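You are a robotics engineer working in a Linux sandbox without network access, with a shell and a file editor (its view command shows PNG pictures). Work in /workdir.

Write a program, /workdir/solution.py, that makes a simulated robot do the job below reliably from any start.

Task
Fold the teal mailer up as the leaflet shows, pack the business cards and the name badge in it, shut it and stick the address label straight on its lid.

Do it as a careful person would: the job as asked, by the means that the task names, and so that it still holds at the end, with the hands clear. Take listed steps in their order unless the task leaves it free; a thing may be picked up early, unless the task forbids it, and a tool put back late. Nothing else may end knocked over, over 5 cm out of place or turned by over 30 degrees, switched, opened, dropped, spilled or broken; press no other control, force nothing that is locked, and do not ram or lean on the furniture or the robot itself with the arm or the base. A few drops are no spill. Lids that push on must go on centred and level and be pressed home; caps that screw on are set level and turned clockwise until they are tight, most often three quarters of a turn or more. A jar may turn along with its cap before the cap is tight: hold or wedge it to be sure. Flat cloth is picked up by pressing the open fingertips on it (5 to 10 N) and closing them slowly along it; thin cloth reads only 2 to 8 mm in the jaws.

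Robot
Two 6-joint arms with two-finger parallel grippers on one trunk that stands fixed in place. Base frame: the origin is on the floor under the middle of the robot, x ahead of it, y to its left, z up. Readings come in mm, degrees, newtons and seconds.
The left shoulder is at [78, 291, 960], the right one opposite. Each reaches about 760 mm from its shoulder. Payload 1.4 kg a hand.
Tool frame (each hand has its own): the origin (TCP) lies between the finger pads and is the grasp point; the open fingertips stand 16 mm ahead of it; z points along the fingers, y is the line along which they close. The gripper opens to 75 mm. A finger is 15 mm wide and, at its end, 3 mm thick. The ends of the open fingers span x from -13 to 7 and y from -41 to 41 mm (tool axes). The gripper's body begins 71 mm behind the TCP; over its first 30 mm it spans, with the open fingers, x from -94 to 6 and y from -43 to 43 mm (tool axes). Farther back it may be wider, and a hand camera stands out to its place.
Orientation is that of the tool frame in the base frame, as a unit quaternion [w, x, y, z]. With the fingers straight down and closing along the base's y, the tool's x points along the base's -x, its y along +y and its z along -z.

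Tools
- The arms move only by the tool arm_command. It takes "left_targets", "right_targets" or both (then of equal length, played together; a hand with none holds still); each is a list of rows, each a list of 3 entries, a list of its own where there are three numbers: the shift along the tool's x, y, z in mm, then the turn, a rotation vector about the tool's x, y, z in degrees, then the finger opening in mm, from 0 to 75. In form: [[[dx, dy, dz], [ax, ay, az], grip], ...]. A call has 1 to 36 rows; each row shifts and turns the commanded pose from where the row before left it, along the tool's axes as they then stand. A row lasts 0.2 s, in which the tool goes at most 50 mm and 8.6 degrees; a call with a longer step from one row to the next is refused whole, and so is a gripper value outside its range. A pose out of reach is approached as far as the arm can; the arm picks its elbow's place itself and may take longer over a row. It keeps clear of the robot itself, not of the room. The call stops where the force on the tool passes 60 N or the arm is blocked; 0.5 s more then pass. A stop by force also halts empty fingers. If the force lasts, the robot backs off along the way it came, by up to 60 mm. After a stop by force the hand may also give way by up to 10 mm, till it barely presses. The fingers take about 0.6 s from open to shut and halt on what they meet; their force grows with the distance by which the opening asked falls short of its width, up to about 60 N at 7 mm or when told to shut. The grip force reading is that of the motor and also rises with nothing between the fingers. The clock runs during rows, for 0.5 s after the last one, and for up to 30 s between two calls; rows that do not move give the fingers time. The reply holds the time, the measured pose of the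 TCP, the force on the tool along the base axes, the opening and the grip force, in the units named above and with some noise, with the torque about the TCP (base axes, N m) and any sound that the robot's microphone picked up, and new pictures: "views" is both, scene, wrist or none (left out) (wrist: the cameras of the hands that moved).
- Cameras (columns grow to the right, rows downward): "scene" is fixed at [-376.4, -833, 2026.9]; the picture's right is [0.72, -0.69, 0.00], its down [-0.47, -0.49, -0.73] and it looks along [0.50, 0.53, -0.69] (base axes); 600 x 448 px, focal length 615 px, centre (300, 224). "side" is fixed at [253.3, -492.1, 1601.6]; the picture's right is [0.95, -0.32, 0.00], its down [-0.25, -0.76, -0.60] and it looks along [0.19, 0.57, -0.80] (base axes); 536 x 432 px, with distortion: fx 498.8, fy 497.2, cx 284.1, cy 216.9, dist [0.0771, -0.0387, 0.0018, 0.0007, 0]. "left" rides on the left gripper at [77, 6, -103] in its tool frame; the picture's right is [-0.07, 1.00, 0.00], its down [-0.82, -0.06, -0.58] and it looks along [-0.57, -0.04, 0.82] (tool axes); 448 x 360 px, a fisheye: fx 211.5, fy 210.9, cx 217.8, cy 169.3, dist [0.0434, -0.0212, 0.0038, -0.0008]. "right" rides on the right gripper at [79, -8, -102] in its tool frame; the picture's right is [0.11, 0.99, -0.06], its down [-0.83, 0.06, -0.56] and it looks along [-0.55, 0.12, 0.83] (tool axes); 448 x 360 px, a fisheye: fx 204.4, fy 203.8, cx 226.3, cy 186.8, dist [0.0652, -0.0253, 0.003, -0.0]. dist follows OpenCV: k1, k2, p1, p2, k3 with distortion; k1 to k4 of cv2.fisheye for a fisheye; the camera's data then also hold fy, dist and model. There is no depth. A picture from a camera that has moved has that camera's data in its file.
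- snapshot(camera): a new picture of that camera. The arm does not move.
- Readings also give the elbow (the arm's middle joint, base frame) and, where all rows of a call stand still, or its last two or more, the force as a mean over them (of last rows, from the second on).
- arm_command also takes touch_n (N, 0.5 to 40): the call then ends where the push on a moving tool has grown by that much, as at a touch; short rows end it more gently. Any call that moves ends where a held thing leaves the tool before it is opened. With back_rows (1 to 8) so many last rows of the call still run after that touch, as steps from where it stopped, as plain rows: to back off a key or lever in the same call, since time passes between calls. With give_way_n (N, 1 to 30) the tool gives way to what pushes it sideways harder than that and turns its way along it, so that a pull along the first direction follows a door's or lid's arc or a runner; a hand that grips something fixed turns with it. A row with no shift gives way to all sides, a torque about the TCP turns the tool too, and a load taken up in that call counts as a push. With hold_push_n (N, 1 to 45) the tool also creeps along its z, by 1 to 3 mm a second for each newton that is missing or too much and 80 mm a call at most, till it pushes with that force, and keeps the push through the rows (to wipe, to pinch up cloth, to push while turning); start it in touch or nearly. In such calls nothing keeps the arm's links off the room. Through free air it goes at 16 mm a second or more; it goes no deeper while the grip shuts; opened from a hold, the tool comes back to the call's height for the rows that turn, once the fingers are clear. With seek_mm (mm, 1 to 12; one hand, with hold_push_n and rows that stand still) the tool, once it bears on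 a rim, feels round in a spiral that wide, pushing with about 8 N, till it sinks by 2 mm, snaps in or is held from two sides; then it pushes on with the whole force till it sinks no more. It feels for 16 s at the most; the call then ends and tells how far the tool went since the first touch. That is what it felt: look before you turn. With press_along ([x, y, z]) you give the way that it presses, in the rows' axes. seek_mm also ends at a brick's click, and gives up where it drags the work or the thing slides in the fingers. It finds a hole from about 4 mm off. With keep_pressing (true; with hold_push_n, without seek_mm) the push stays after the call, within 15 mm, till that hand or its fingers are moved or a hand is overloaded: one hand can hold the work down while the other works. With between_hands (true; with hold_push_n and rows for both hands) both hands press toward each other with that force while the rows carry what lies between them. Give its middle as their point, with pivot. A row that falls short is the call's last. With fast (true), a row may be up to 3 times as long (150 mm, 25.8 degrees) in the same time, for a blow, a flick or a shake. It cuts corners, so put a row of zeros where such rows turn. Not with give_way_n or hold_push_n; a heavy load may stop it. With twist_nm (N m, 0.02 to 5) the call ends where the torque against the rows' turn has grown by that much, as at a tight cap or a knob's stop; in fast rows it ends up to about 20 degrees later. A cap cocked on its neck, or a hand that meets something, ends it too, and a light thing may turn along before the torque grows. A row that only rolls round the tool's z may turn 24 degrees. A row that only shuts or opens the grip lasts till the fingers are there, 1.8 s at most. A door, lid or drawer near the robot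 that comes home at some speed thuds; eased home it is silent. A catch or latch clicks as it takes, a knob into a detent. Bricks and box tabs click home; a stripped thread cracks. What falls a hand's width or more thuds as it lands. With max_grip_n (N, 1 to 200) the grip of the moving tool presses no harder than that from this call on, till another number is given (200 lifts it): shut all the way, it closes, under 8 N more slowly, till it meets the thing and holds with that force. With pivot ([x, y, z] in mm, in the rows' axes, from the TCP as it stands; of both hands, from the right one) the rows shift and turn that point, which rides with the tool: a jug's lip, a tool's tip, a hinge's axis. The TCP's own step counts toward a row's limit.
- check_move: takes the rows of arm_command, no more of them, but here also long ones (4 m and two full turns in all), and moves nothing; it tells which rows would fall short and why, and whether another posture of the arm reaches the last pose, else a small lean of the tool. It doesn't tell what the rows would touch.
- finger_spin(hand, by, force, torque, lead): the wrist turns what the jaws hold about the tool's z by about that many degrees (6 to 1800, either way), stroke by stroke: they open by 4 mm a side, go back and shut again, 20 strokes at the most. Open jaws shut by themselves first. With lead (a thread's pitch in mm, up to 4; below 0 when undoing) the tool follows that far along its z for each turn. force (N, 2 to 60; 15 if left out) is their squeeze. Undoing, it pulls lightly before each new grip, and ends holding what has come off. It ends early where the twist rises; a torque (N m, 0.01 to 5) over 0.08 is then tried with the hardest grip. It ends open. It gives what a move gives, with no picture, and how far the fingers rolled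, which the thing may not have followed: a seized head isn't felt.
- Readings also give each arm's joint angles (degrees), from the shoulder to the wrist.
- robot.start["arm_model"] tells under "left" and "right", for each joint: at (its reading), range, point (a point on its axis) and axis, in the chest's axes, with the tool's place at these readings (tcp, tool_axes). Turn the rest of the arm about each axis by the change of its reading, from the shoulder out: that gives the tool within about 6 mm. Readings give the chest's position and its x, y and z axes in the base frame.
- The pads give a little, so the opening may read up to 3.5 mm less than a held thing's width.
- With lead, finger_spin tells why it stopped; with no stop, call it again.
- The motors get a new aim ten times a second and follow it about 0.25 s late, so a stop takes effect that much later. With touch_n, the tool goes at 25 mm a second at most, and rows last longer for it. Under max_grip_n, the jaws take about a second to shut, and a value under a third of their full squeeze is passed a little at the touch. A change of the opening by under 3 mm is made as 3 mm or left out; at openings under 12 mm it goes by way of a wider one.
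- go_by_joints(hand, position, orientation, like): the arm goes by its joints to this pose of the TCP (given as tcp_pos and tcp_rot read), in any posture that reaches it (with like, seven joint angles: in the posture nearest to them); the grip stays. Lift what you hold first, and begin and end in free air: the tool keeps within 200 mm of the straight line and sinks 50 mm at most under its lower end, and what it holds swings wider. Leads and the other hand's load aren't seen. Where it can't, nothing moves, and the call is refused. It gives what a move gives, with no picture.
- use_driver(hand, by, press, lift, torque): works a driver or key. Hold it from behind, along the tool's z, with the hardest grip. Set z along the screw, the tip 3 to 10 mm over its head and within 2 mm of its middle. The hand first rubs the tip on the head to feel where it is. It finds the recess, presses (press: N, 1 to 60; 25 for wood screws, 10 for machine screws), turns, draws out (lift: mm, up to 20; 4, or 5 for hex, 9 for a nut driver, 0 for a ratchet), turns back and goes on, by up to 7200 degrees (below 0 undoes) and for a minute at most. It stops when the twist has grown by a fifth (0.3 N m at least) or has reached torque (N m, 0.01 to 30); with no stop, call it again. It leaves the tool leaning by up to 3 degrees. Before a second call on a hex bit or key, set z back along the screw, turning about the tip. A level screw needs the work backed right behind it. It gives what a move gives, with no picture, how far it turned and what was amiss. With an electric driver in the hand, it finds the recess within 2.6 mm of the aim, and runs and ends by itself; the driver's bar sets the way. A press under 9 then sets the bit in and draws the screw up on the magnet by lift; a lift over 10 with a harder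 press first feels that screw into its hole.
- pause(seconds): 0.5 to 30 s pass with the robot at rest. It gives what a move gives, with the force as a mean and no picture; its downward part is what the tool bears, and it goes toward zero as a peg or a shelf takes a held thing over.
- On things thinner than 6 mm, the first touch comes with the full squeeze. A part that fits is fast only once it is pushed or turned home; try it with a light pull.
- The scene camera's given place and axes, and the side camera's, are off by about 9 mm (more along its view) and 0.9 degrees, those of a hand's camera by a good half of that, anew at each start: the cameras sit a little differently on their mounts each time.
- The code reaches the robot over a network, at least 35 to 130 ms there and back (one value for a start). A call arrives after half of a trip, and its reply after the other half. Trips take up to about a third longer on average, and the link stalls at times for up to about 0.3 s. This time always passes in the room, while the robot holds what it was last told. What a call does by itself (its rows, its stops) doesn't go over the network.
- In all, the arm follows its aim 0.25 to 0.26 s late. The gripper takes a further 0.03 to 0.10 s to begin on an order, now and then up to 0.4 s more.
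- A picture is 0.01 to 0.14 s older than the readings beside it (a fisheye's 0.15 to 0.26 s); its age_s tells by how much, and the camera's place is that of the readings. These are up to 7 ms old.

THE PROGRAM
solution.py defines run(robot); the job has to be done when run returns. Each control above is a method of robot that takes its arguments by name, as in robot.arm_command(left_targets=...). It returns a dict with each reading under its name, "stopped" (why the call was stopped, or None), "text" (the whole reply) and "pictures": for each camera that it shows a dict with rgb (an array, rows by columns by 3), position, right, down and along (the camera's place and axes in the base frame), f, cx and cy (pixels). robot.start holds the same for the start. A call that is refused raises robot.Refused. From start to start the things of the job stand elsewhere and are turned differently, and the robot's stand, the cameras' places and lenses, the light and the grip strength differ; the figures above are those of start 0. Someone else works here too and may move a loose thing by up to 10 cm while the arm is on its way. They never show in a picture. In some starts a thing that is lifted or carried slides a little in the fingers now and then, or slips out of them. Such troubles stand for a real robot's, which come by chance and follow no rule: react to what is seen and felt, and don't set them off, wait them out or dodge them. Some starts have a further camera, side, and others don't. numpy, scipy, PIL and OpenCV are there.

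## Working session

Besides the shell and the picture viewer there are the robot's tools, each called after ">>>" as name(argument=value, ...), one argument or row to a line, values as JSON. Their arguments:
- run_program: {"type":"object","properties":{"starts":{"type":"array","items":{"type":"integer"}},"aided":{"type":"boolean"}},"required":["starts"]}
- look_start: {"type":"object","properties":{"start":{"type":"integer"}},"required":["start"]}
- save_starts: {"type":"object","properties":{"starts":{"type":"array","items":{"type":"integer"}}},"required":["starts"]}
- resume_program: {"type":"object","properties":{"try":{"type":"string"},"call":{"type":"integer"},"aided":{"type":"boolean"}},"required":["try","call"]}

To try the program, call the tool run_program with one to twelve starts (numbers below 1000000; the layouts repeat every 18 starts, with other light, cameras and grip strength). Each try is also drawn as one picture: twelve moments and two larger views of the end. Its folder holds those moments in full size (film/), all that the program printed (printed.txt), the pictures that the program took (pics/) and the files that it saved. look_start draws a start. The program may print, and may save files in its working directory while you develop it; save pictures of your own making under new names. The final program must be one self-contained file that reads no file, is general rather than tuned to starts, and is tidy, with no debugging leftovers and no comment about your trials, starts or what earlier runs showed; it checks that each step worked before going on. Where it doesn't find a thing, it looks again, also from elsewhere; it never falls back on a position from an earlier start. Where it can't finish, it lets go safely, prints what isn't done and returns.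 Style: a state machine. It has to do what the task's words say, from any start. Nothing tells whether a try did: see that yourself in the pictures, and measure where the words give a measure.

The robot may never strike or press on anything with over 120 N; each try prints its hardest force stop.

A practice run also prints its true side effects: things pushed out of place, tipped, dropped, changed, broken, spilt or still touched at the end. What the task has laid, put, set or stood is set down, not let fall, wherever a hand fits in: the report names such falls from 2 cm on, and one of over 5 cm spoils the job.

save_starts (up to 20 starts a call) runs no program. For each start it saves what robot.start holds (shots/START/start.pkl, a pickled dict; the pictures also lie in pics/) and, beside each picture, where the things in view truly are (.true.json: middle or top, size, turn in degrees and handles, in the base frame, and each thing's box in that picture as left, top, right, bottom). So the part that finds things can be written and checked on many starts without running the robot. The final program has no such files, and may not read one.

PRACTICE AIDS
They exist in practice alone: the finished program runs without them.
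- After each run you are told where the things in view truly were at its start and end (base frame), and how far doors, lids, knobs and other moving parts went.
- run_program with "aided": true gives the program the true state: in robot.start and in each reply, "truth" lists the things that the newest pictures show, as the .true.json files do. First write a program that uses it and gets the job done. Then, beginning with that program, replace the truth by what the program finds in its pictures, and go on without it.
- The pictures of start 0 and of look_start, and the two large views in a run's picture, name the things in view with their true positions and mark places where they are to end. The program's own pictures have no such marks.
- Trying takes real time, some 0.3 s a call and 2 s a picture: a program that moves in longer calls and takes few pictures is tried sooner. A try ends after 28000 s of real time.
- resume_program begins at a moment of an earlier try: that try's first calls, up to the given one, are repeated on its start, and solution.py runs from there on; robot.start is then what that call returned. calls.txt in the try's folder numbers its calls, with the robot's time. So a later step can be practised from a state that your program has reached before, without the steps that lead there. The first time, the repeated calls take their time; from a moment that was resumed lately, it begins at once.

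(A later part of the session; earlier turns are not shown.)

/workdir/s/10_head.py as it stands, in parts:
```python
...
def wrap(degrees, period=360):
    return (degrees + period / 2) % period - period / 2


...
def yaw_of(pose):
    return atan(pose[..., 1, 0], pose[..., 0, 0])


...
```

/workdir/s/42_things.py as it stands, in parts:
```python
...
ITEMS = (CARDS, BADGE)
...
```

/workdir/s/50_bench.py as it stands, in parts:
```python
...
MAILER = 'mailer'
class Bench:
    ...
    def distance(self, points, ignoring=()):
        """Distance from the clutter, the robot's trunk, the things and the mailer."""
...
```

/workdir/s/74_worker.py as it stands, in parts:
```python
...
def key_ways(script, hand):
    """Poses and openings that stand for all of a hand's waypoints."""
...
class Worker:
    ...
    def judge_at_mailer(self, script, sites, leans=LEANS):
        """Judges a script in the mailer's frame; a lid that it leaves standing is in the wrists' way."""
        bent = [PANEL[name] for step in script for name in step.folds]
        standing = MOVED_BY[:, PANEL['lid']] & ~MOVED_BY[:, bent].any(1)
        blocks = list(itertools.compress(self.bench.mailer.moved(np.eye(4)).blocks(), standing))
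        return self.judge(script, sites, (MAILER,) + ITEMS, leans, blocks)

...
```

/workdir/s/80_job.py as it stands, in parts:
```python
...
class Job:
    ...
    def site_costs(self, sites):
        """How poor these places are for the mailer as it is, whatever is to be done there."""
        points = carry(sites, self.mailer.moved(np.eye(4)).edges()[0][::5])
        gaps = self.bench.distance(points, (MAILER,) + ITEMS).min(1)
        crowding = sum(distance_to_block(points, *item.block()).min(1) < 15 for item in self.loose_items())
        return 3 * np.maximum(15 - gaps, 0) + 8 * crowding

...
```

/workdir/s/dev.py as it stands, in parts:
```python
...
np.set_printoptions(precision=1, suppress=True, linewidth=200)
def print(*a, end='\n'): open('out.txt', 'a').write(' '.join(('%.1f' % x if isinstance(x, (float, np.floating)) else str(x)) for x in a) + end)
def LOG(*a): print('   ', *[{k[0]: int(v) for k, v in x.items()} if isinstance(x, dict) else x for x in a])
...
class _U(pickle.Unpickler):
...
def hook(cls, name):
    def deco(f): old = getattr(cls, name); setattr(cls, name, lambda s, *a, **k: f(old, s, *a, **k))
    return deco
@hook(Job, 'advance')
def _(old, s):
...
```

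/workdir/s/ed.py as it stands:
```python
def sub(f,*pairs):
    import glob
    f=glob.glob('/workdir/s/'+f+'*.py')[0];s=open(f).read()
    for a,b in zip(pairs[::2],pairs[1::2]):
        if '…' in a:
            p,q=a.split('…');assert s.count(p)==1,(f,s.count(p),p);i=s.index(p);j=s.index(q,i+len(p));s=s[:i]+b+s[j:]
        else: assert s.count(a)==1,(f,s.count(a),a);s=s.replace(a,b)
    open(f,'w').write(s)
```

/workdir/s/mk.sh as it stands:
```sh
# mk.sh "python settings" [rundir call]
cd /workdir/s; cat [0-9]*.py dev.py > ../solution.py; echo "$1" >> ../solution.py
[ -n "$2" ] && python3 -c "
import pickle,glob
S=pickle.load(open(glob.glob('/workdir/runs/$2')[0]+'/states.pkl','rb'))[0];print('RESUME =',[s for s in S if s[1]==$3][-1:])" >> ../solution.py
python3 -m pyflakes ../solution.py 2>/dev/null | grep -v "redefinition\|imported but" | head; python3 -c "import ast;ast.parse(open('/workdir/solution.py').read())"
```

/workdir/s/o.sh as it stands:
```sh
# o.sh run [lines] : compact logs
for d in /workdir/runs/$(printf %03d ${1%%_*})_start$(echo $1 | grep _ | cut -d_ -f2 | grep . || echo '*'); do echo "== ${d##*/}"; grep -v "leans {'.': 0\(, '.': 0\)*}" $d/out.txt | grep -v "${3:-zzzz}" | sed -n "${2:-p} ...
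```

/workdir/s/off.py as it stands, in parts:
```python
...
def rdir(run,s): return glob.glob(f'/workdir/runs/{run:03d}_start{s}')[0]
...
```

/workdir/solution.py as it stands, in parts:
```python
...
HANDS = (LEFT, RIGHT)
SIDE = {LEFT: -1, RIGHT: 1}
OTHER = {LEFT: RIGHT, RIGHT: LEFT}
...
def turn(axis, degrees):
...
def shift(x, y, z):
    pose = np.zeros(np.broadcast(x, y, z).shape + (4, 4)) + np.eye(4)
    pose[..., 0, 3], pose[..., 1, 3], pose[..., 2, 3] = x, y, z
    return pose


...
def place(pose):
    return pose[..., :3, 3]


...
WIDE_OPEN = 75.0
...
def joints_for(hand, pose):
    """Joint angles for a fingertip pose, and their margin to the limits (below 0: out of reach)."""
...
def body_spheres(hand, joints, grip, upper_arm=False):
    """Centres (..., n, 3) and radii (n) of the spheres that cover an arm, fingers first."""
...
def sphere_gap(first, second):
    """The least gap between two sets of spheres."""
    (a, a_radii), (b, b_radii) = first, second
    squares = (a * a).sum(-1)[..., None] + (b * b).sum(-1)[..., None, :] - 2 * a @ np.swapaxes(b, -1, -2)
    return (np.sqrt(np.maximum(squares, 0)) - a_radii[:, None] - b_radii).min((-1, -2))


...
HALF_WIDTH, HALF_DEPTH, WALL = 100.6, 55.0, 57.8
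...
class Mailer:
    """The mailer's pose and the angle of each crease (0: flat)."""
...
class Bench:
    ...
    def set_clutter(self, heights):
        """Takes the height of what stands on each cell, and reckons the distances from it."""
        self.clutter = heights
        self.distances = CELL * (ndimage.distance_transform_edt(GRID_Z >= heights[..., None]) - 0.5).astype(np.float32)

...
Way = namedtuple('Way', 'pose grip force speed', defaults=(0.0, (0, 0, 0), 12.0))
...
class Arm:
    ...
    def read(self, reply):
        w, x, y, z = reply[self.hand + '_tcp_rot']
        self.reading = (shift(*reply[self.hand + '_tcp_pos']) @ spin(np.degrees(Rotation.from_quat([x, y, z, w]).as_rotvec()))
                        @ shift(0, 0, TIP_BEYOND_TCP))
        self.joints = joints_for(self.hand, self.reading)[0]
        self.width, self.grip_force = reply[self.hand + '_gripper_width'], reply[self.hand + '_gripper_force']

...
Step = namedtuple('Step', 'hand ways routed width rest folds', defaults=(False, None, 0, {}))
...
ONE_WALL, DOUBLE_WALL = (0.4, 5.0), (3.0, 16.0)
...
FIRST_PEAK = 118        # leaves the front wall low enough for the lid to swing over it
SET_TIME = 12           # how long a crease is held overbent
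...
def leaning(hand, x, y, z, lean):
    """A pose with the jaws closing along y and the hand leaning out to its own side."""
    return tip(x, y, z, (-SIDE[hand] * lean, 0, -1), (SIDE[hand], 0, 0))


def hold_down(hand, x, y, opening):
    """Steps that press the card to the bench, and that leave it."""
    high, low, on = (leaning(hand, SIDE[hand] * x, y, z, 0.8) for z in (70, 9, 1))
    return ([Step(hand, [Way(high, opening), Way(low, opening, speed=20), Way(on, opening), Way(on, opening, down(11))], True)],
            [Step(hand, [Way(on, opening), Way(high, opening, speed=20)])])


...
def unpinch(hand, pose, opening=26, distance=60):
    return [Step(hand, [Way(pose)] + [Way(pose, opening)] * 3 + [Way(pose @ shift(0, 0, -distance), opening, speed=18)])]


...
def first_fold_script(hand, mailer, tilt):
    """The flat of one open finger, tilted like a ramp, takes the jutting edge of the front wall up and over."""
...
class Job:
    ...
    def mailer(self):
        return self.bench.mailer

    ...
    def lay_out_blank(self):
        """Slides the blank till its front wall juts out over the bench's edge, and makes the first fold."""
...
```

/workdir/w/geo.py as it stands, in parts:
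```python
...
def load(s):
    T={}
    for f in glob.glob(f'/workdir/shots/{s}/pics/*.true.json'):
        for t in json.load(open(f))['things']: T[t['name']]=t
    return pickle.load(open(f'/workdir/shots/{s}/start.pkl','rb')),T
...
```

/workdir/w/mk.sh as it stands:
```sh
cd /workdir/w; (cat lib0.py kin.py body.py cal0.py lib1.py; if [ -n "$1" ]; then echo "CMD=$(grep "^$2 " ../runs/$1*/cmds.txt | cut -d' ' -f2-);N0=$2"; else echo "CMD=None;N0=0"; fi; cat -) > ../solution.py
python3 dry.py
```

```bash
cd /workdir/s && cat 76_shove.py
```

```text
# ------------------------------------------------------------------------- sliding the flat blank

# Inside corners of the blank's outline: where a fingertip sits, and where it comes down beside it.
NOOKS = np.array([[(s * x, y, 0) for x, y in nook] for s in (-1, 1) for nook in
                  (((151, -59.5), (166, -71)), ((151, 59.5), (166, 73)), ((113, 116), (138, 125)), ((92, 222), (108, 232)))])
NOOK_PAIRS = np.array([pair for a, b in ((0, 1), (1, 0), (2, 2), (0, 2), (2, 0), (0, 3), (3, 0)) for pair in ((a, b + 4), (b + 4, a))])
RIM = EDGE_POINTS[::5]


def pushing(hand, points):
    """Poses for shut fingertips on the bench, as upright as the reach allows."""
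    out = points - SHOULDER[hand]
    tilt = np.interp(norm(out[..., :2], axis=-1), (250, 450, 680), (-10, 6, 48))
    return shift(*np.moveaxis(points, -1, 0)) @ turn(Z, atan(out[..., Y], out[..., X])) @ turn(Y, 180 - tilt) @ shift(-3, 0, 0)


class Slider:
    """Moves the flat blank with two fingertips, set into opposite inside corners of its outline."""
    BEARING, SQUEEZE, DRAG = 1.8, 0.8, 1.4

    def __init__(self, worker):
        self.worker, self.hands, self.bench = worker, worker.hands, worker.bench

    def hardship(self, poses):
        """For each of these poses of the blank: the cost of passing it, and the room at each pair of corners."""
        bench, ground = self.bench, GRID + [0, 0, self.bench.height + 5]

        def on_map(values, points):
            return sample(values, ((points[..., :2] - GRID[0, 0, :2]) / CELL)[..., ::-1], values.min())

        fixed = bench.distance(ground, (MAILER,) + ITEMS)
        rim, nooks, landings = carry(poses, RIM), carry(poses, NOOKS[:, 0]), carry(poses, NOOKS[:, 1])
        rooms = [(nooks[:, NOOK_PAIRS[:, 0], Y] - nooks[:, NOOK_PAIRS[:, 1], Y] - 110) / 3]
        for k, hand in enumerate(HANDS):
            room = np.min([fixed - 40, bench.inset(ground) - 26, 655 - norm((ground - SHOULDER[hand])[..., :2], axis=-1)], 0)
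            rooms.append(np.minimum(on_map(room, nooks), on_map(room, landings))[:, NOOK_PAIRS[:, k]])
        return (1 + 0.02 * np.maximum(28 - on_map(fixed, rim).min(1), 0) ** 2
                + 0.03 * np.clip(25 - on_map(bench.distance(ground, (MAILER,)), rim).min(1), 0, 25)
                + np.maximum(90 - bench.inset(place(poses @ shift(*BLANK_BALANCE))), 0)), np.float32(np.min(rooms, 0))

    def path(self, goal):
        """Poses of the blank, from where it lies to the goal."""
        axes = np.arange(300, 641, 20.0), np.arange(-340, 341, 20.0), np.arange(0, 360, 10.0)
        states = np.stack(np.meshgrid(*axes, indexing='ij'), -1)
        index, states = np.arange(states.size // 3).reshape(states.shape[:3]), states.reshape(-1, 3)

        def poses_of(states):
            return shift(states[:, 0], states[:, 1], place(goal)[Z]) @ turn(Z, states[:, 2]) @ inv(shift(*BLANK_MIDDLE))

        def lengths(steps):
            return norm(np.c_[steps[:, :2], 2.8 * wrap(steps[:, 2])], axis=1)

        hardship, rooms = (np.concatenate(parts) for parts in zip(*(self.hardship(poses_of(part)) for part in np.array_split(states, 12))))
        sources = np.tile(index.ravel(), 27)
        targets = np.concatenate([np.roll(index, step, (0, 1, 2)).ravel() for step in itertools.product((-1, 0, 1), repeat=3)])
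        spans = lengths(states[targets] - states[sources])
        costs = spans * (hardship[sources] + hardship[targets] + np.maximum(-np.minimum(rooms[sources], rooms[targets]).max(1), 0))
        graph = csr_matrix((costs[spans < 50], (sources[spans < 50], targets[spans < 50])))
        ends = np.array([np.r_[place(pose @ shift(*BLANK_MIDDLE))[:2], yaw_of(pose)] for pose in (self.bench.mailer.pose, goal)])
        first, last = (lengths(states - end).argmin() for end in ends)
        toward = csgraph.dijkstra(graph, indices=last, return_predecessors=True)[1]
        chain = [first]
        while chain[-1] != last:
            chain.append(toward[chain[-1]])
        course = np.vstack([ends[:1], states[chain[1:-1]], ends[1:]])
        course[:, 2] = np.unwrap(course[:, 2], period=360)
        for _ in range(3):
            course[1:-1] = (course[:-2] + course[1:-1] + course[2:]) / 3
        return poses_of(course)

    def stroke(self, path):
        """For the pair of corners that follows the path farthest: each hand's poses, from its landing on."""
        options = []
        for pair in NOOK_PAIRS:
            tracks = {hand: pushing(hand, np.vstack([carry(path[0], NOOKS[nook, 1:]), carry(path, NOOKS[nook, :1])[:, 0]]) - UP)
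                      for hand, nook in zip(HANDS, pair)}
            rooms = [sphere_gap(*(body_spheres(hand, joints_for(hand, tracks[hand])[0], 0, True) for hand in HANDS)) - 25]
            for hand, poses in tracks.items():
                rooms += [20 - self.worker.strains(hand, shift(0, 0, 5) @ poses, 0, (MAILER,)), self.bench.inset(place(poses)) - 10]
            room = np.minimum.accumulate(np.min(rooms, 0))
            options.append(((room > 0).sum(), room[room > 0].sum(), tracks))
        count, _, tracks = max(options, key=lambda option: option[:2])
        if count < 3:
            raise Setback('the blank offers the fingertips no hold')
        return {hand: poses[:count] for hand, poses in tracks.items()}

    def slide(self, path):
        hands, tracks = self.hands, self.stroke(path)
        for hand in sorted(HANDS, key=lambda hand: SIDE[hand] * place(tracks[hand][0])[Y]):
            hands.go(hand, shift(0, 0, 35) @ tracks[hand][0], 0)
        hands.together({hand: [Way(poses[0]), Way(poses[0], force=down(self.BEARING))] for hand, poses in tracks.items()})
        urge = {hand: np.zeros(3) for hand in HANDS}
        count = len(tracks[LEFT])
        for k in list(range(1, count)) + [count - 1] * 2:
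            inward = {hand: unit(place(tracks[OTHER[hand]][k] - tracks[hand][k])) for hand in HANDS}
            hands.together({hand: [Way(poses[k], 0, urge[hand] + down(self.BEARING) + self.SQUEEZE * inward[hand]
                                       + self.DRAG * unit(place(poses[k] - poses[k - 1])), 9)] for hand, poses in tracks.items()})
            lags = {hand: place(tracks[hand][k] - hands[hand].pose) * [1, 1, 0] for hand in HANDS}
            caged = np.clip(np.mean([lags[hand] @ inward[hand] for hand in HANDS]), -5, 5)
            for hand in HANDS:
                urge[hand] = np.clip(urge[hand] + 0.07 * (lags[hand] - caged * inward[hand]), -2.5, 2.5)
        hands.together({hand: [Way(poses[-1]), Way(shift(*(8 * UP - 6 * inward[hand])) @ poses[-1]),
                               Way(shift(*(50 * UP - 10 * inward[hand])) @ poses[-1], speed=20)] for hand, poses in tracks.items()})
        self.bench.mailer = self.bench.mailer.moved(path[count - 2])
```

```bash
cd /workdir/s && python3 - <<'E'
from ed import sub
sub('70','def first_fold_script(hand, mailer, tilt):…def front_script','''def first_fold_script(hand, mailer):
    """One open finger's flat lifts the jutting edge of the front wall; then the jaws shut on it and twist it on."""
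    def at(angle, opening=0.0, push=0.0, out=0.0, back=0.0):
        edge = place(shift(SIDE[hand] * 42, -HALF_DEPTH - out, 0) @ turn(X, -angle) @ shift(0, -WALL, 0))
        depth = np.interp(angle, (62, 78), (12, 24))
        pose = shift(*edge) @ turn(X, min(12, 90 - angle)) @ leaning(hand, 0, opening / 2, back - depth, 0.45)
        return Way(pose, opening, (0, push, 0), 12 if out else 6)

    hold, leave = hold_down(OTHER[hand], 0, 32, 44)
    start, rest = np.clip(mailer['front'], 0, 60), 66
    lift = [at(a, np.interp(a, (20, 78), (WIDE_OPEN, 20)), np.interp(a, (10, 45, 78), (2.6, 1.2, 0.8))) for a in np.linspace(start, 78, 8)]
    return (hold + [Step(hand, [at(start, lift[0].grip, 0, 11, 32), at(start, lift[0].grip, 0, 11)] + lift[:1] + lift
                         + [at(78, 10)] * 2 + [at(78)] * 3, True, ONE_WALL)]
            + leave + [Step(OTHER[hand], [Way(leaning(OTHER[hand], -SIDE[hand] * 120, 0, 110, 0.8), 44, speed=24)]),
                       Step(hand, [at(angle) for angle in np.linspace(78, FIRST_PEAK, 5)], width=ONE_WALL, rest=SET_TIME),
                       Step(hand, [at(angle) for angle in np.linspace(FIRST_PEAK, 78, 4)], folds={'front': rest})] + unpinch(hand, at(78).pose))


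''','FIRST_PEAK = 118 ','FIRST_PEAK = 122 ')
sub('80','first_fold_script(hand, self.mailer, tilt) for tilt in (30, 24, 18) for hand in HANDS','first_fold_script(hand, self.mailer) for hand in HANDS',"FIRST_PEAK + 4","FIRST_PEAK")
E
grep -n "SLANTED_WALL" ../runs/063_start5/solution.py | head -2; for s in 5 16 13 10; do sh o.sh 65_$s | grep -A2 "^#.*lay_out" | grep "^#\|site" | head -8; done
cat > x.py <<'E'
from off import *
exec(open('dev.py').read().replace("def print(","def print_("))
TAP=None
for s in (5,16,13,10):
    S=pickle.load(open(rdir(65,s)+'/states.pkl','rb'))[0]
    j=_U(io.BytesIO(zlib.decompress(S[1][3]))).load();j.bench.set_clutter(j.bench.clutter)
    j.slider.path=lambda s:1/0
    try:j.lay_out_blank()
    except ZeroDivisionError: pass
F=shift(380,0,750)@turn(Z,-90);m=Mailer(np.eye(4))
for h in HANDS:
    sc=first_fold_script(h,m);a=sc[0].ways[-1];o=OTHER[h]
    sp=lambda h,w:body_spheres(h,joints_for(h,F@w.pose)[0],w.grip,True)
    print([int(sphere_gap(sp(o,a),sp(h,w))) for w in sc[1].ways],[int(sphere_gap(sp(o,w),sp(h,sc[1].ways[-1]))) for w in sc[2].ways],[int(sphere_gap(sp(o,sc[3].ways[0]),sp(h,w))) for w in sc[4].ways])
E
python3 x.py
```

```text
1181:ONE_WALL, SLANTED_WALL, DOUBLE_WALL = (0.4, 5.0), (0.4, 11.0), (3.0, 16.0)
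1238:    return [Step(hand, [at(start, wide, 11, depth + 20), at(start, wide, 11), at(start, wide - 8, 1)] + shut + shut[-1:], True, SLANTED_WALL),
#146 t229 lay_out_blank
 site 0 [383.8 2.8 756.2] -99.8 7.0 
#159 t270 lay_out_blank
 site 0 [379.7 -2.1 756.2] -99.8 0.0 [ 0 5.6 4 6 8 10 ]
#179 t312 lay_out_blank
 site 0 [414.8 -3.2 756.2] -117.4 0.0 [ 0 2 4 6 8 10]
#201 t356 lay_out_blank
 site 0 [435.2 -14.5 756.2] -129.9 0.0 [ 0 74 4 78 8 82]
#144 t226 lay_out_blank
 site 5 [347 14.2 748 ] -94.5 69.0 
#206 t320 lay_out_blank
 site 5 [346.1 17.3 748 ] -94.8 63.1 [78.6 88.4 77.1 66.7 73.7 63.1]
#228 t369 lay_out_blank
 site 3 [347 14.2 748 ] -94.5 66.6 
#228 t369 lay_out_blank
 site 3 [347 14.2 748 ] -94.5 66.6 
#144 t227 lay_out_blank
 site 4 [ 343.8 -172.2 752.7] -87.8 90.1 
#180 t293 lay_out_blank
 site 4 [ 343.8 -172.2 752.7] -87.8 82.1 
#197 t322 lay_out_blank
 site 4 [ 343.8 -172.2 752.7] -87.8 82.1 
#239 t381 lay_out_blank
 site 4 [ 343.8 -172.2 752.7] -87.8 82.1 
#145 t226 lay_out_blank
 site 4 [ 354.3 -123.2 761.9] -86.0 65.8 
#219 t338 lay_out_blank
 site 4 [ 355.2 -135 761.9] -87.6 38.7 [51.4 58.9 42.4 50 38.7 46.2]
#239 t381 lay_out_blank
#239 t381 lift_lid
 site 0 [395 -24 761.9] -98.0 6.7 [144.2 103.5]Traceback (most recent call last):
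  File "/workdir/s/x.py", line 8, in <module>
    try:j.lay_out_blank()
        ~~~~~~~~~~~~~~~^^
  File "<string>", line 1925, in lay_out_blank
  File "<string>", line 1770, in best_site
NameError: name 'LOG' is not defined
```

```bash
cd /workdir/s && cat > offd.py <<'E'
# exec(open('offd.py').read()): modules + dev helpers in one namespace
exec(open('/workdir/s/off.py').read())
_src=open('/workdir/s/dev.py').read();exec(_src[:_src.index("@hook(Job, 'advance')")].replace("def print(","def print_("))
TAP=None
def job_at(run,s,call=None,k=None):
    S=pickle.load(open(rdir(run,s)+'/states.pkl','rb'))[0];e=S[k] if k is not None else [e for e in S if e[1]==call][-1]
    j=_U(io.BytesIO(zlib.decompress(e[3]))).load();j.bench.set_clutter(j.bench.clutter);return j
E
cat > x.py <<'E'
exec(open('offd.py').read())
for s in (5,16,13,10):
    j=job_at(65,s,k=1)
    j.slider.path=lambda s:1/0
    try:j.lay_out_blank()
    except ZeroDivisionError: pass
F=shift(380,0,750)@turn(Z,-90);m=Mailer(np.eye(4))
for h in HANDS:
    sc=first_fold_script(h,m);a=sc[0].ways[-1];o=OTHER[h]
    sp=lambda h,w:body_spheres(h,joints_for(h,F@w.pose)[0],w.grip,True)
    print([int(sphere_gap(sp(o,a),sp(h,w))) for w in sc[1].ways],[int(sphere_gap(sp(o,w),sp(h,sc[1].ways[-1]))) for w in sc[2].ways],[int(sphere_gap(sp(o,sc[3].ways[0]),sp(h,w))) for w in sc[4].ways])
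E
python3 x.py
```

```text
    site 0 [383.8   2.8 756.2] -99.75 6.97026641535212 
    site 1 [348.5  34.  748. ] -94.5 20.299401607291742 
    site 0 [339.1 -52.4 752.7] -87.75 47.29370497876843 
    site 0 [ 354.3 -123.2  761.9] -86.0 28.0408763468405 
[26, 22, 11, 11, 11, 8, 11, 14, 16, 16, 13, 22, 22, 26, 26, 26] [26, 19] [87, 86, 83, 91, 100]
[26, 22, 11, 11, 11, 8, 11, 14, 16, 16, 13, 22, 22, 26, 26, 26] [26, 19] [87, 86, 83, 91, 100]
```

```bash
cd /workdir/s && cat >> offd.py <<'E'
def why(j,sc,F):
    t,le=j.worker.judge_at_mailer(sc,F);o=[round(float(t)),'site',int(j.site_costs(F[None])[0])]
    for h,l in le.items():
        P,g=key_ways(sc,h);q,m=joints_for(h,F@P@turn(Y,l));c,r=body_spheres(h,q,g);D=j.bench.distance(c,(MAILER,)+ITEMS)-r;a,b=np.unravel_index(D.argmin(),D.shape);k=m.argmin()
        o+=['|',h[0],'lean',int(l),'margin',int(m.min()),np.int32(q[k]),'gap',int(D.min()),'s%d'%b,np.int32(c[a,b])]
    print(*o)
E
cat > x.py <<'E'
exec(open('offd.py').read())
for s,x,y,a in ((13,339,-52,-87.75),(13,336,20,-87.75),(10,354,-123,-86),(10,346,0,-86),(16,348.5,34,-94.5)):
    j=job_at(65,s,k=1)
    for h in HANDS: why(j,first_fold_script(h,j.mailer),shift(x,y,j.mailer.pose[2,3])@turn(Z,a))
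E
python3 x.py
```

```text
39 site 0 | r lean 0 margin 37 [  9   8 122  43  51 -80] gap 126 s7 [ 309 -205  915] | l lean 24 margin 0 [ 46  69  44  88  66 -46] gap 1 s19 [184 -98 838]
48 site 0 | r lean 24 margin 11 [ 36  53  77  76  72 -59] gap -1 s9 [181 -17 838] | l lean 0 margin 51 [ 29   8 123  25  57 -51] gap 104 s35 [328 219 915]
48 site 0 | r lean 0 margin 52 [ 23   9 121  32  54 -64] gap 123 s7 [ 306 -133  915] | l lean 24 margin 11 [ 39  55  72  76  69 -52] gap -1 s19 [181 -26 838]
57 site 0 | r lean 24 margin 4 [ 43  63  57  83  69 -52] gap -4 s9 [178  54 838] | l lean 0 margin 47 [ 16   4 127  33  53 -66] gap 58 s35 [362 173 806]
3 site 16 | r lean 0 margin 17 [  -4   14  112   59   51 -100] gap 75 s35 [ 396 -272  815] | l lean 6 margin 14 [ 45  67  45  73  54 -36] gap 11 s19 [ 194 -149  868]
7 site 16 | r lean 24 margin 12 [ 27  48  85  75  77 -69] gap 12 s9 [195 -93 847] | l lean 0 margin 60 [ 38  16 112  22  62 -40] gap 126 s17 [308  26 924]
26 site 8 | r lean 0 margin 46 [ 18  11 116  40  52 -71] gap 138 s7 [ 321 -153  924] | l lean 12 margin 19 [ 36  50  78  68  60 -50] gap 4 s17 [189  36 838]
30 site 8 | r lean 24 margin 2 [ 41  61  58  85  70 -56] gap 4 s9 [187  29 847] | l lean 0 margin 49 [ 20   4 125  31  55 -59] gap 99 s35 [327 271 924]
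22 site 0 | r lean 0 margin 49 [ 26   8 125  24  57 -52] gap 117 s7 [ 301 -114  910] | l lean 24 margin 8 [ 38  58  69  79  72 -60] gap 7 s19 [189   5 833]
10 site 0 | r lean 18 margin 11 [ 41  61  61  76  62 -46] gap 10 s8 [193  58 835] | l lean 0 margin 38 [ 12  12 118  42  51 -79] gap 26 s35 [392 183 801]
```

```bash
cd /workdir/s && python3 - <<'E'
from ed import sub
sub('80','OVERHANG = 28 ','OVERHANG = 16 ',"self.mailer['front'] > 20 or (here.min() > 16 and here.max() < 55)","here.min() > 7 or (self.mailer['front'] > 20 and abs(wrap(yaw_of(self.mailer.pose) + 90)) < 40)","for x in (-55, 55)]))","for x in (-50, 50)]))")
sub('70',"lift[0].grip, 0, 11, 32), at(start, lift[0].grip, 0, 11)","lift[0].grip, 0, 9, 30), at(start, lift[0].grip, 0, 9)")
E
cat > x.py <<'E'
exec(open('offd.py').read())
for s in (5,16,13,10):
    j=job_at(65,s,k=1)
    j.slider.path=lambda s:1/0
    try:j.lay_out_blank()
    except ZeroDivisionError: pass
E
python3 x.py; sh mk.sh "USE_TRUTH=True;VERBOSE=('shut','stick_label')"
```

```text
    site 0 [399.   20.2 756.2] -99.75 8.279349642530649 
    site 0 [358.2   3.3 748. ] -94.5 7.435247466443009 
    site 0 [351.1 -51.9 752.7] -87.75 12.003562065758999 
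    site 0 [355.8  26.9 761.9] -86.0 7.596964631768969 
```

```bash
cd /workdir/s && sh mk.sh "USE_TRUTH=True;VERBOSE=('lay_out_blank','shut','stick_label');PATIENCE=7"
```

```text
(no output)
```

>>> run_program(
  starts=[5,16,13,10],
  aided=true,
)

```text
start 5: the program ran to its end; ended at 423 s after 231 calls; force stops 0; side effects: post box is still touched; picture: runs/066_start5/film.png
truly, at the start (base frame, mm): teal mailer middle [428.0, 38.0, 754.0], turned -95.0 degrees; business cards middle [471.0, -292.0, 762.0], turned 172.0 degrees; teal mailer inside top [432.0, 38.0, 755.0], turned -95.0 degrees; name badge middle [328.0, -326.0, 761.0], turned 157.0 degrees; address label middle [622.0, 307.0, 828.0], turned -91.0 degrees; teal mailer right front ear middle [334.0, -76.0, 754.0], turned to -0.0 degrees (shut 90.0, open 0.0); teal mailer right inner wall middle [410.0, -153.0, 754.0], turned to 0.0 degrees (shut 90.0, open 0.0); teal mailer right wall top middle [413.0, -122.0, 754.0], turned to 0.0 degrees (shut 90.0, open 0.0); teal mailer right outer wall middle [416.0, -91.0, 754.0], turned to 0.0 degrees (shut 90.0, open 0.0); teal mailer front wall middle [345.0, 46.0, 754.0], turned to 0.0 degrees (shut 90.0, open 0.0); teal mailer right back ear middle [498.0, -92.0, 754.0], turned to 0.0 degrees (shut 90.0, open 0.0); teal mailer back wall middle [512.0, 30.0, 754.0], turned to -0.0 degrees (shut 90.0, open 0.0); teal mailer right lid wing middle [585.0, -91.0, 754.0], turned to 0.0 degrees (shut 90.0, open 0.0); teal mailer left front ear middle [358.0, 168.0, 754.0], turned to -0.0 degrees (shut 90.0, open 0.0); teal mailer left inner wall middle [446.0, 229.0, 754.0], turned to 0.0 degrees (shut 90.0, open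 0.0); teal mailer lid middle [594.0, 22.0, 754.0], turned to -0.0 degrees (shut 90.0, open 0.0)
truly, at the end (base frame, mm): teal mailer middle [411.0, 24.0, 754.0], turned -104.0 degrees; business cards middle [471.0, -292.0, 762.0], turned 172.0 degrees; teal mailer inside top [415.0, 23.0, 755.0], turned -104.0 degrees; name badge middle [328.0, -326.0, 761.0], turned 157.0 degrees; address label middle [622.0, 307.0, 828.0], turned -91.0 degrees; teal mailer back wall middle [493.0, 4.0, 754.0], turned to 0.0 degrees (shut 90.0, open 0.0); teal mailer front wall middle [329.0, 44.0, 754.0], turned to 0.2 degrees (shut 90.0, open 0.0); teal mailer left front ear middle [360.0, 163.0, 754.0], turned to 0.0 degrees (shut 90.0, open 0.0); teal mailer left outer wall middle [441.0, 150.0, 754.0], turned to 0.0 degrees (shut 90.0, open 0.0); teal mailer right back ear middle [462.0, -115.0, 754.0], turned to 0.1 degrees (shut 90.0, open 0.0); teal mailer right outer wall middle [380.0, -102.0, 754.0], turned to 0.0 degrees (shut 90.0, open 0.0); teal mailer lid middle [573.0, -15.0, 754.0], turned to -0.0 degrees (shut 90.0, open 0.0); teal mailer left wall top middle [449.0, 181.0, 754.0], turned to 0.0 degrees (shut 90.0, open 0.0); teal mailer left back ear middle [520.0, 124.0, 754.0], turned to 0.0 degrees (shut 90.0, open 0.0); teal mailer right wall top middle [373.0, -133.0, 754.0], turned to 0.0 degrees (shut 90.0, open 0.0); teal mailer right front ear middle [302.0, -76.0, 754.0], turned to 0.0 degrees (shut 90.0, open 0.0)
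truly, parts that move: teal mailer right front ear turns from 90 (shut) to 0 (open) degrees: -0 at the start, -0 to -0 on the way, 0 at the end; teal mailer right inner wall turns from 90 (shut) to 0 (open) degrees: 0 at the start, 0 to 0 on the way, 0 at the end; teal mailer right wall top turns from 90 (shut) to 0 (open) degrees: 0 at the start, 0 to 0 on the way, 0 at the end; teal mailer right outer wall turns from 90 (shut) to 0 (open) degrees: 0 at the start, 0 to 0 on the way, 0 at the end; teal mailer front wall turns from 90 (shut) to 0 (open) degrees: 0 at the start, 0 to 0.3 on the way, 0.2 at the end; teal mailer right back ear turns from 90 (shut) to 0 (open) degrees: 0 at the start, 0 to 0.1 on the way, 0.1 at the end; teal mailer back wall turns from 90 (shut) to 0 (open) degrees: -0 at the start, -0 to -0 on the way, 0 at the end; teal mailer right lid wing turns from 90 (shut) to 0 (open) degrees: 0 at the start, 0 to 0 on the way, 0 at the end

start 16: the program ran to its end; ended at 465 s after 272 calls; force stops 0; side effects: none; picture: runs/066_start16/film.png
truly, at the start (base frame, mm): teal mailer middle [382.0, -102.0, 749.0], turned -94.0 degrees; business cards middle [408.0, -388.0, 757.0], turned -72.0 degrees; teal mailer inside top [386.0, -102.0, 750.0], turned -94.0 degrees; name badge middle [514.0, -302.0, 756.0], turned -98.0 degrees; address label middle [452.0, 235.0, 823.0], turned -63.0 degrees; teal mailer left front ear middle [309.0, 27.0, 749.0], turned to -0.0 degrees (shut 90.0, open 0.0); teal mailer right wall top middle [370.0, -262.0, 749.0], turned to 0.0 degrees (shut 90.0, open 0.0); teal mailer right inner wall middle [368.0, -293.0, 749.0], turned to 0.0 degrees (shut 90.0, open 0.0); teal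 mailer right front ear middle [291.0, -218.0, 749.0], turned to -0.0 degrees (shut 90.0, open 0.0); teal mailer right outer wall middle [373.0, -231.0, 749.0], turned to 0.0 degrees (shut 90.0, open 0.0); teal mailer front wall middle [299.0, -95.0, 749.0], turned to 0.0 degrees (shut 90.0, open 0.0); teal mailer left outer wall middle [392.0, 28.0, 749.0], turned to 0.0 degrees (shut 90.0, open 0.0); teal mailer left wall top middle [394.0, 59.0, 749.0], turned to 0.0 degrees (shut 90.0, open 0.0); teal mailer right back ear middle [456.0, -230.0, 749.0], turned to 0.0 degrees (shut 90.0, open 0.0); teal mailer left inner wall middle [397.0, 90.0, 749.0], turned to 0.0 degrees (shut 90.0, open 0.0); teal mailer left back ear middle [474.0, 14.0, 749.0], turned to 0.0 degrees (shut 90.0, open 0.0)
truly, at the end (base frame, mm): teal mailer middle [352.0, 2.0, 749.0], turned -94.0 degrees; business cards middle [538.0, -432.0, 757.0], turned -15.0 degrees; teal mailer inside top [356.0, 1.0, 750.0], turned -94.0 degrees; name badge middle [583.0, -343.0, 756.0], turned 175.0 degrees; address label middle [452.0, 235.0, 823.0], turned -63.0 degrees; teal mailer left back ear middle [442.0, 119.0, 749.0], turned to 0.0 degrees (shut 90.0, open 0.0); teal mailer right back ear middle [426.0, -126.0, 749.0], turned to 0.0 degrees (shut 90.0, open 0.0); teal mailer right lid wing middle [513.0, -123.0, 749.0], turned to 0.0 degrees (shut 90.0, open 0.0); teal mailer left outer wall middle [360.0, 131.0, 749.0], turned to 0.0 degrees (shut 90.0, open 0.0); teal mailer left lid wing middle [527.0, 105.0, 749.0], turned to -0.0 degrees (shut 90.0, open 0.0); teal mailer back wall middle [436.0, -4.0, 749.0], turned to -0.0 degrees (shut 90.0, open 0.0); teal mailer left wall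 top middle [362.0, 163.0, 749.0], turned to 0.0 degrees (shut 90.0, open 0.0); teal mailer right outer wall middle [344.0, -128.0, 749.0], turned to 0.0 degrees (shut 90.0, open 0.0); teal mailer left inner wall middle [364.0, 193.0, 749.0], turned to -0.0 degrees (shut 90.0, open 0.0); teal mailer right wall top middle [342.0, -159.0, 749.0], turned to 0.0 degrees (shut 90.0, open 0.0); teal mailer lid middle [518.0, -9.0, 749.0], turned to 0.0 degrees (shut 90.0, open 0.0)
truly, parts that move: teal mailer left front ear turns from 90 (shut) to 0 (open) degrees: -0 at the start, -0 to 0.3 on the way, 0.1 at the end; teal mailer right wall top turns from 90 (shut) to 0 (open) degrees: 0 at the start, 0 to 0 on the way, 0 at the end; teal mailer right inner wall turns from 90 (shut) to 0 (open) degrees: 0 at the start, 0 to 0 on the way, 0 at the end; teal mailer right front ear turns from 90 (shut) to 0 (open) degrees: -0 at the start, -0 to -0 on the way, 0 at the end; teal mailer right outer wall turns from 90 (shut) to 0 (open) degrees: 0 at the start, 0 to 0.1 on the way, 0 at the end; teal mailer front wall turns from 90 (shut) to 0 (open) degrees: 0 at the start, 0 to 0 on the way, 0 at the end; teal mailer left outer wall turns from 90 (shut) to 0 (open) degrees: 0 at the start, 0 to 0.2 on the way, 0 at the end; teal mailer left wall top turns from 90 (shut) to 0 (open) degrees: 0 at the start, 0 to 0 on the way, 0 at the end

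start 13: the program ran to its end; ended at 458 s after 282 calls; force stops 0; side effects: none; picture: runs/066_start13/film.png
truly, at the start (base frame, mm): teal mailer middle [425.0, 39.0, 751.0], turned 134.0 degrees; business cards middle [621.0, -413.0, 759.0], turned 14.0 degrees; teal mailer inside top [422.0, 36.0, 752.0], turned 134.0 degrees; name badge middle [422.0, -337.0, 758.0], turned -51.0 degrees; address label middle [456.0, 261.0, 825.0], turned -99.0 degrees; name slat middle [386.0, -547.0, 766.0], turned -88.0 degrees; name slat middle [420.0, -529.0, 766.0], turned -88.0 degrees; name slat middle [456.0, -544.0, 766.0], turned -88.0 degrees; teal mailer right inner wall middle [292.0, 178.0, 751.0], turned to 0.0 degrees (shut 90.0, open 0.0); label feeder middle [500.0, 254.0, 788.0], turned -99.0 degrees; slat holder middle [474.0, -543.0, 757.0], turned -88.0 degrees; name slat middle [491.0, -543.0, 766.0], turned -88.0 degrees; teal mailer right front ear middle [400.0, 185.0, 751.0], turned to -0.0 degrees (shut 90.0, open 0.0); teal mailer right wall top middle [314.0, 156.0, 751.0], turned to 0.0 degrees (shut 90.0, open 0.0); teal mailer right outer wall middle [335.0, 133.0, 751.0], turned to 0.0 degrees (shut 90.0, open 0.0); name slat middle [527.0, -541.0, 766.0], turned -88.0 degrees
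truly, at the end (base frame, mm): teal mailer middle [353.0, -119.0, 751.0], turned -88.0 degrees; business cards middle [621.0, -413.0, 759.0], turned 14.0 degrees; teal mailer inside top [357.0, -118.0, 752.0], turned -88.0 degrees; name badge middle [482.0, -396.0, 758.0], turned -12.0 degrees; address label middle [456.0, 261.0, 825.0], turned -99.0 degrees; teal mailer right back ear middle [439.0, -239.0, 751.0], turned to 0.1 degrees (shut 90.0, open 0.0); teal mailer right lid wing middle [525.0, -228.0, 751.0], turned to 0.0 degrees (shut 90.0, open 0.0); teal mailer right wall top middle [358.0, -280.0, 751.0], turned to 0.4 degrees (shut 90.0, open 0.0); teal mailer right outer wall middle [357.0, -249.0, 751.0], turned to -0.0 degrees (shut 90.0, open 0.0); teal mailer right inner wall middle [359.0, -311.0, 751.0], turned to 0.0 degrees (shut 90.0, open 0.0); teal mailer back wall middle [437.0, -116.0, 751.0], turned to -0.0 degrees (shut 90.0, open 0.0); teal mailer left back ear middle [432.0, 6.0, 751.0], turned to 0.0 degrees (shut 90.0, open 0.0); teal mailer left outer wall middle [350.0, 11.0, 751.0], turned to 0.0 degrees (shut 90.0, open 0.0); teal mailer lid middle [520.0, -114.0, 751.0], turned to 0.0 degrees (shut 90.0, open 0.0); teal mailer left lid wing middle [519.0, 0.0, 751.0], turned to -0.0 degrees (shut 90.0, open 0.0); teal mailer left wall top middle [349.0, 43.0, 751.0], turned to 0.1 degrees (shut 90.0, open 0.0)
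truly, parts that move: teal mailer right inner wall turns from 90 (shut) to 0 (open) degrees: 0 at the start, 0 to 0 on the way, 0 at the end; teal mailer right front ear turns from 90 (shut) to 0 (open) degrees: -0 at the start, -0 to 0.2 on the way, 0 at the end; teal mailer right wall top turns from 90 (shut) to 0 (open) degrees: 0 at the start, 0 to 0.4 on the way, 0.4 at the end; teal mailer right outer wall turns from 90 (shut) to 0 (open) degrees: 0 at the start, 0 to 0 on the way, -0 at the end; teal mailer left lid wing turns from 90 (shut) to 0 (open) degrees: 0 at the start, 0 to 0.1 on the way, -0 at the end; teal mailer tuck flap turns from 90 (shut) to 0 (open) degrees: -0 at the start, -0 to -0 on the way, 0 at the end; teal mailer front wall turns from 90 (shut) to 0 (open) degrees: 0 at the start, -0.1 to 0 on the way, 0 at the end; teal mailer right back ear turns from 90 (shut) to 0 (open) degrees: 0 at the start, 0 to 0.1 on the way, 0.1 at the end

start 10: the program ran to its end; ended at 479 s after 271 calls; force stops 0; side effects: none; picture: runs/066_start10/film.png
truly, at the start (base frame, mm): teal mailer middle [409.0, 124.0, 760.0], turned -37.0 degrees; business cards middle [565.0, -170.0, 769.0], turned 87.0 degrees; teal mailer inside top [411.0, 127.0, 761.0], turned -37.0 degrees; name badge middle [459.0, -226.0, 767.0], turned -128.0 degrees; address label middle [327.0, 411.0, 835.0], turned -78.0 degrees; teal mailer front wall middle [359.0, 56.0, 760.0], turned to 0.0 degrees (shut 90.0, open 0.0); teal mailer left front ear middle [262.0, 130.0, 760.0], turned to -0.0 degrees (shut 90.0, open 0.0); teal mailer left outer wall middle [305.0, 201.0, 760.0], turned to 0.0 degrees (shut 90.0, open 0.0); teal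 mailer left wall top middle [279.0, 220.0, 760.0], turned to 0.0 degrees (shut 90.0, open 0.0); teal mailer left inner wall middle [255.0, 238.0, 760.0], turned to 0.0 degrees (shut 90.0, open 0.0); teal mailer left back ear middle [360.0, 263.0, 760.0], turned to 0.0 degrees (shut 90.0, open 0.0); teal mailer right front ear middle [458.0, -16.0, 760.0], turned to -0.0 degrees (shut 90.0, open 0.0); teal mailer back wall middle [459.0, 191.0, 760.0], turned to -0.0 degrees (shut 90.0, open 0.0); teal mailer left lid wing middle [418.0, 327.0, 760.0], turned to 0.0 degrees (shut 90.0, open 0.0); teal mailer right outer wall middle [513.0, 46.0, 760.0], turned to 0.0 degrees (shut 90.0, open 0.0); teal mailer lid middle [508.0, 258.0, 760.0], turned to -0.0 degrees (shut 90.0, open 0.0)
truly, at the end (base frame, mm): teal mailer middle [365.0, -7.0, 760.0], turned -89.0 degrees; business cards middle [587.0, -281.0, 769.0], turned 2.0 degrees; teal mailer inside top [369.0, -7.0, 761.0], turned -89.0 degrees; name badge middle [347.0, -310.0, 767.0], turned 179.0 degrees; address label middle [327.0, 411.0, 835.0], turned -78.0 degrees; teal mailer right back ear middle [450.0, -128.0, 760.0], turned to 0.1 degrees (shut 90.0, open 0.0); teal mailer right lid wing middle [536.0, -118.0, 760.0], turned to 0.0 degrees (shut 90.0, open 0.0); teal mailer right outer wall middle [368.0, -137.0, 760.0], turned to 0.0 degrees (shut 90.0, open 0.0); teal mailer back wall middle [449.0, -5.0, 760.0], turned to -0.0 degrees (shut 90.0, open 0.0); teal mailer left back ear middle [445.0, 117.0, 760.0], turned to 0.1 degrees (shut 90.0, open 0.0); teal mailer right wall top middle [369.0, -169.0, 760.0], turned to 0.0 degrees (shut 90.0, open 0.0); teal mailer lid middle [532.0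, -4.0, 760.0], turned to 0.0 degrees (shut 90.0, open 0.0); teal mailer left outer wall middle [362.0, 123.0, 760.0], turned to 0.1 degrees (shut 90.0, open 0.0); teal mailer right inner wall middle [370.0, -199.0, 760.0], turned to -0.0 degrees (shut 90.0, open 0.0); teal mailer left lid wing middle [531.0, 111.0, 761.0], turned to 0.3 degrees (shut 90.0, open 0.0); teal mailer left wall top middle [362.0, 154.0, 760.0], turned to -0.0 degrees (shut 90.0, open 0.0)
truly, parts that move: teal mailer front wall turns from 90 (shut) to 0 (open) degrees: 0 at the start, 0 to 4.4 on the way, 4.4 at the end; teal mailer left front ear turns from 90 (shut) to 0 (open) degrees: -0 at the start, -0.1 to -0 on the way, -0.1 at the end; teal mailer left outer wall turns from 90 (shut) to 0 (open) degrees: 0 at the start, 0 to 0.1 on the way, 0.1 at the end; teal mailer left wall top turns from 90 (shut) to 0 (open) degrees: 0 at the start, 0 to 0 on the way, -0 at the end; teal mailer left inner wall turns from 90 (shut) to 0 (open) degrees: 0 at the start, 0 to 0 on the way, 0 at the end; teal mailer left back ear turns from 90 (shut) to 0 (open) degrees: 0 at the start, 0 to 0.1 on the way, 0.1 at the end; teal mailer right front ear turns from 90 (shut) to 0 (open) degrees: -0 at the start, -0 to 0.4 on the way, 0.4 at the end; teal mailer back wall turns from 90 (shut) to 0 (open) degrees: -0 at the start, -0 to -0 on the way, -0 at the end
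```

```bash
cd /workdir/s && sh o.sh 66_5 '5,32p'; for s in 16 13 10; do sh o.sh 66_$s | grep -B4 "does not hold" | head -11; done
```

```text
== 066_start5
 T 398,23,756/-102 
#158 t266 lay_out_blank
 site 0 [397.8 22.8 756.2] -101.6 1.8 [1.8 2 ]
 leans {'r': 0, 'l': -6}
 .161 r e1,-1,0 w43.8 M-1,0/0/0 
 .166 l e0,0,0 w0.0 M-2,4/-1/0 
lay_out_blank: the left hand does not hold what it should
#166 t283 lay_out_blank
 T 401,26,756/-103 
 site 1 [400.7 26.4 756.2] -102.9 2.0 [3.6 2 ]
 .175 l e-1,1,1 w44.2 M1,1/0/0 
 .178 r e0,0,-2 w0.0 M1,6/2/0 
lay_out_blank: the right hand does not hold what it should
#178 t313 lay_out_blank
 T 406,24,756/-101 
 site 1 [405.8 23.8 756.2] -101.4 2.0 [3.6 2 ]
 .187 l e0,-1,1 w44.2 M1,1/0/0 
 .190 r e1,-1,-1 w0.0 M2,6/2/0 
lay_out_blank: the right hand does not hold what it should
#190 t343 lay_out_blank
 T 411,21,756/-100 
 site 0 [399 20.2 756.2] -99.8 8.3 
 T 399,21,756/-101 
#207 t371 lay_out_blank
 site 0 [398.9 21.1 756.2] -101.2 1.8 [1.8 2 ]
 leans {'r': 0, 'l': -6}
 .212 r e0,-3,0 w44.5 M-1,0/0/0 
 .217 l e-1,-1,-1 w0.0 M0,3/-2/0 
#194 t311 lay_out_blank
 site 0 [361.1 4 748.2] -95.8 0.0 [0 2]
 .199 r e1,-1,3 w43.7 M0,0/0/0 
 .203 l e1,1,0 w0.0 M-1,3/-1/0 
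lay_out_blank: the left hand does not hold what it should
--
 T 364,4,748/-97 
 site 0 [363.9 4.3 748.2] -96.8 0.0 [0 2]
 .212 r e1,-1,3 w43.7 M0,0/0/0 
 .216 l e0,1,1 w0.0 M0,2/-2/0 
lay_out_blank: the left hand does not hold what it should
#210 t352 lay_out_blank
 site 0 [354.4 0.1 761.9] -86.6 0.0 [0 2.6]
 .213 r e0,0,2 w44.0 M-2,1/0/0 
 .218 l e0,0,-1 w0.0 M-3,6/-2/0 
lay_out_blank: the left hand does not hold what it should
--
 T 361,3,762/-89 
 site 0 [360.7 3.1 761.9] -89.0 0.0 [0 2]
 .227 r e0,0,2 w44.0 M-1,1/0/0 
 .231 l e0,0,-2 w0.0 M-3,8/-4/0 
lay_out_blank: the left hand does not hold what it should
```

```bash
cd /workdir/s && sh mk.sh "USE_TRUTH=True;VERBOSE=1;CHUNK=1;CHUNK_IF='len(script)>3';CAMS=('scene','other');LIMIT=1" 066_start5 158
```

```text
(no output)
```

>>> resume_program(
  try="066_start5",
  call=158,
  aided=true,
)

```text
start 5: the program ran to its end; ended at 295 s after 62 calls; force stops 0; side effects: post box is still touched; picture: runs/067_start5/film.png
truly, at the start (base frame, mm): teal mailer middle [428.0, 38.0, 754.0], turned -95.0 degrees; business cards middle [471.0, -292.0, 762.0], turned 172.0 degrees; teal mailer inside top [432.0, 38.0, 755.0], turned -95.0 degrees; name badge middle [328.0, -326.0, 761.0], turned 157.0 degrees; address label middle [622.0, 307.0, 828.0], turned -91.0 degrees; teal mailer right front ear middle [334.0, -76.0, 754.0], turned to -0.0 degrees (shut 90.0, open 0.0); teal mailer right inner wall middle [410.0, -153.0, 754.0], turned to 0.0 degrees (shut 90.0, open 0.0); teal mailer right wall top middle [413.0, -122.0, 754.0], turned to 0.0 degrees (shut 90.0, open 0.0); teal mailer right outer wall middle [416.0, -91.0, 754.0], turned to 0.0 degrees (shut 90.0, open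 0.0); teal mailer front wall middle [345.0, 46.0, 754.0], turned to 0.0 degrees (shut 90.0, open 0.0); teal mailer right back ear middle [498.0, -92.0, 754.0], turned to 0.0 degrees (shut 90.0, open 0.0); teal mailer back wall middle [512.0, 30.0, 754.0], turned to -0.0 degrees (shut 90.0, open 0.0); teal mailer right lid wing middle [585.0, -91.0, 754.0], turned to 0.0 degrees (shut 90.0, open 0.0); teal mailer left front ear middle [358.0, 168.0, 754.0], turned to -0.0 degrees (shut 90.0, open 0.0); teal mailer left inner wall middle [446.0, 229.0, 754.0], turned to 0.0 degrees (shut 90.0, open 0.0); teal mailer lid middle [594.0, 22.0, 754.0], turned to -0.0 degrees (shut 90.0, open 0.0)
truly, at the end (base frame, mm): teal mailer middle [412.0, 25.0, 754.0], turned -103.0 degrees; business cards middle [471.0, -292.0, 762.0], turned 172.0 degrees; teal mailer inside top [415.0, 24.0, 755.0], turned -103.0 degrees; name badge middle [328.0, -326.0, 761.0], turned 157.0 degrees; address label middle [622.0, 307.0, 828.0], turned -91.0 degrees; teal mailer back wall middle [494.0, 6.0, 754.0], turned to 0.0 degrees (shut 90.0, open 0.0); teal mailer front wall middle [330.0, 44.0, 754.0], turned to 0.3 degrees (shut 90.0, open 0.0); teal mailer left front ear middle [359.0, 163.0, 754.0], turned to 0.0 degrees (shut 90.0, open 0.0); teal mailer left outer wall middle [441.0, 152.0, 754.0], turned to -0.0 degrees (shut 90.0, open 0.0); teal mailer right back ear middle [465.0, -113.0, 754.0], turned to 0.0 degrees (shut 90.0, open 0.0); teal mailer right outer wall middle [383.0, -102.0, 754.0], turned to 0.0 degrees (shut 90.0, open 0.0); teal mailer lid middle [574.0, -12.0, 754.0], turned to -0.0 degrees (shut 90.0, open 0.0); teal mailer left wall top middle [447.0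, 182.0, 754.0], turned to 0.0 degrees (shut 90.0, open 0.0); teal mailer left back ear middle [519.0, 126.0, 754.0], turned to 0.0 degrees (shut 90.0, open 0.0); teal mailer right wall top middle [376.0, -132.0, 754.0], turned to 0.0 degrees (shut 90.0, open 0.0); teal mailer right front ear middle [304.0, -76.0, 754.0], turned to 0.0 degrees (shut 90.0, open 0.0)
truly, parts that move: teal mailer right front ear turns from 90 (shut) to 0 (open) degrees: -0 at the start, -0 to -0 on the way, 0 at the end; teal mailer right inner wall turns from 90 (shut) to 0 (open) degrees: 0 at the start, 0 to 0 on the way, 0 at the end; teal mailer right wall top turns from 90 (shut) to 0 (open) degrees: 0 at the start, 0 to 0 on the way, 0 at the end; teal mailer right outer wall turns from 90 (shut) to 0 (open) degrees: 0 at the start, 0 to 0 on the way, 0 at the end; teal mailer front wall turns from 90 (shut) to 0 (open) degrees: 0 at the start, 0 to 8.2 on the way, 0.3 at the end; teal mailer right back ear turns from 90 (shut) to 0 (open) degrees: 0 at the start, 0 to 0 on the way, 0 at the end; teal mailer back wall turns from 90 (shut) to 0 (open) degrees: -0 at the start, -0 to -0 on the way, 0 at the end; teal mailer right lid wing turns from 90 (shut) to 0 (open) degrees: 0 at the start, 0 to 0 on the way, 0 at the end
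```

```bash
cd /workdir/s && sh o.sh 67
```

```text
== 067_start5
#158 t266 lay_out_blank
 site 0 [397.8 22.8 756.2] -101.6 1.8 [1.8 2 ]
 leans {'l': -6, 'r': 0}
 .161 r e-1,0,-1 w44.2 M0,0/0/0 
 .164 r e0,0,-2 w44.2 M0,0/0/0 
 .167 r e-3,2,4 w44.2 M-4,3/0/0 
 .170 r e-1,-1,0 w43.8 M-4,2/0/0 
 .175 l e0,-1,-2 w74.9 M-4,2/0/0 
 .178 l e1,1,1 w74.9 M-4,2/0/0 
 .181 l e0,6,0 w74.9 M-4,3/0/0 
 .184 l e0,6,1 w74.9 M-4,3/0/0 
 .187 l e0,5,0 w74.9 M-4,3/0/0 fr=8
 .190 l e-2,0,-2 w74.9 M-4,3/0/0 fr=8
 .193 l e1,10,6 w61.8 M-3,5/-1/0 
 .196 l e1,9,4 w51.8 M-3,5/-1/0 
 .199 l e1,9,4 w41.0 M-3,5/-1/0 
 .202 l e1,8,3 w31.0 M-3,5/-1/0 
 .205 l e1,6,2 w19.8 M-3,5/-1/0 
 .208 l e-1,1,-1 w9.9 M-3,5/-1/0 
 .211 l e0,0,-1 w9.9 M-3,5/-1/0 
 .214 l e1,1,0 w0.0 M-3,5/-1/0 
 .217 l e1,1,0 w0.0 M-3,5/-1/0 
 .220 l e1,1,0 w0.0 M-3,5/-1/0 
lay_out_blank: the left hand does not hold what it should
#220 t295 lay_out_blank
#220 t295 real 53 cpu 2
```

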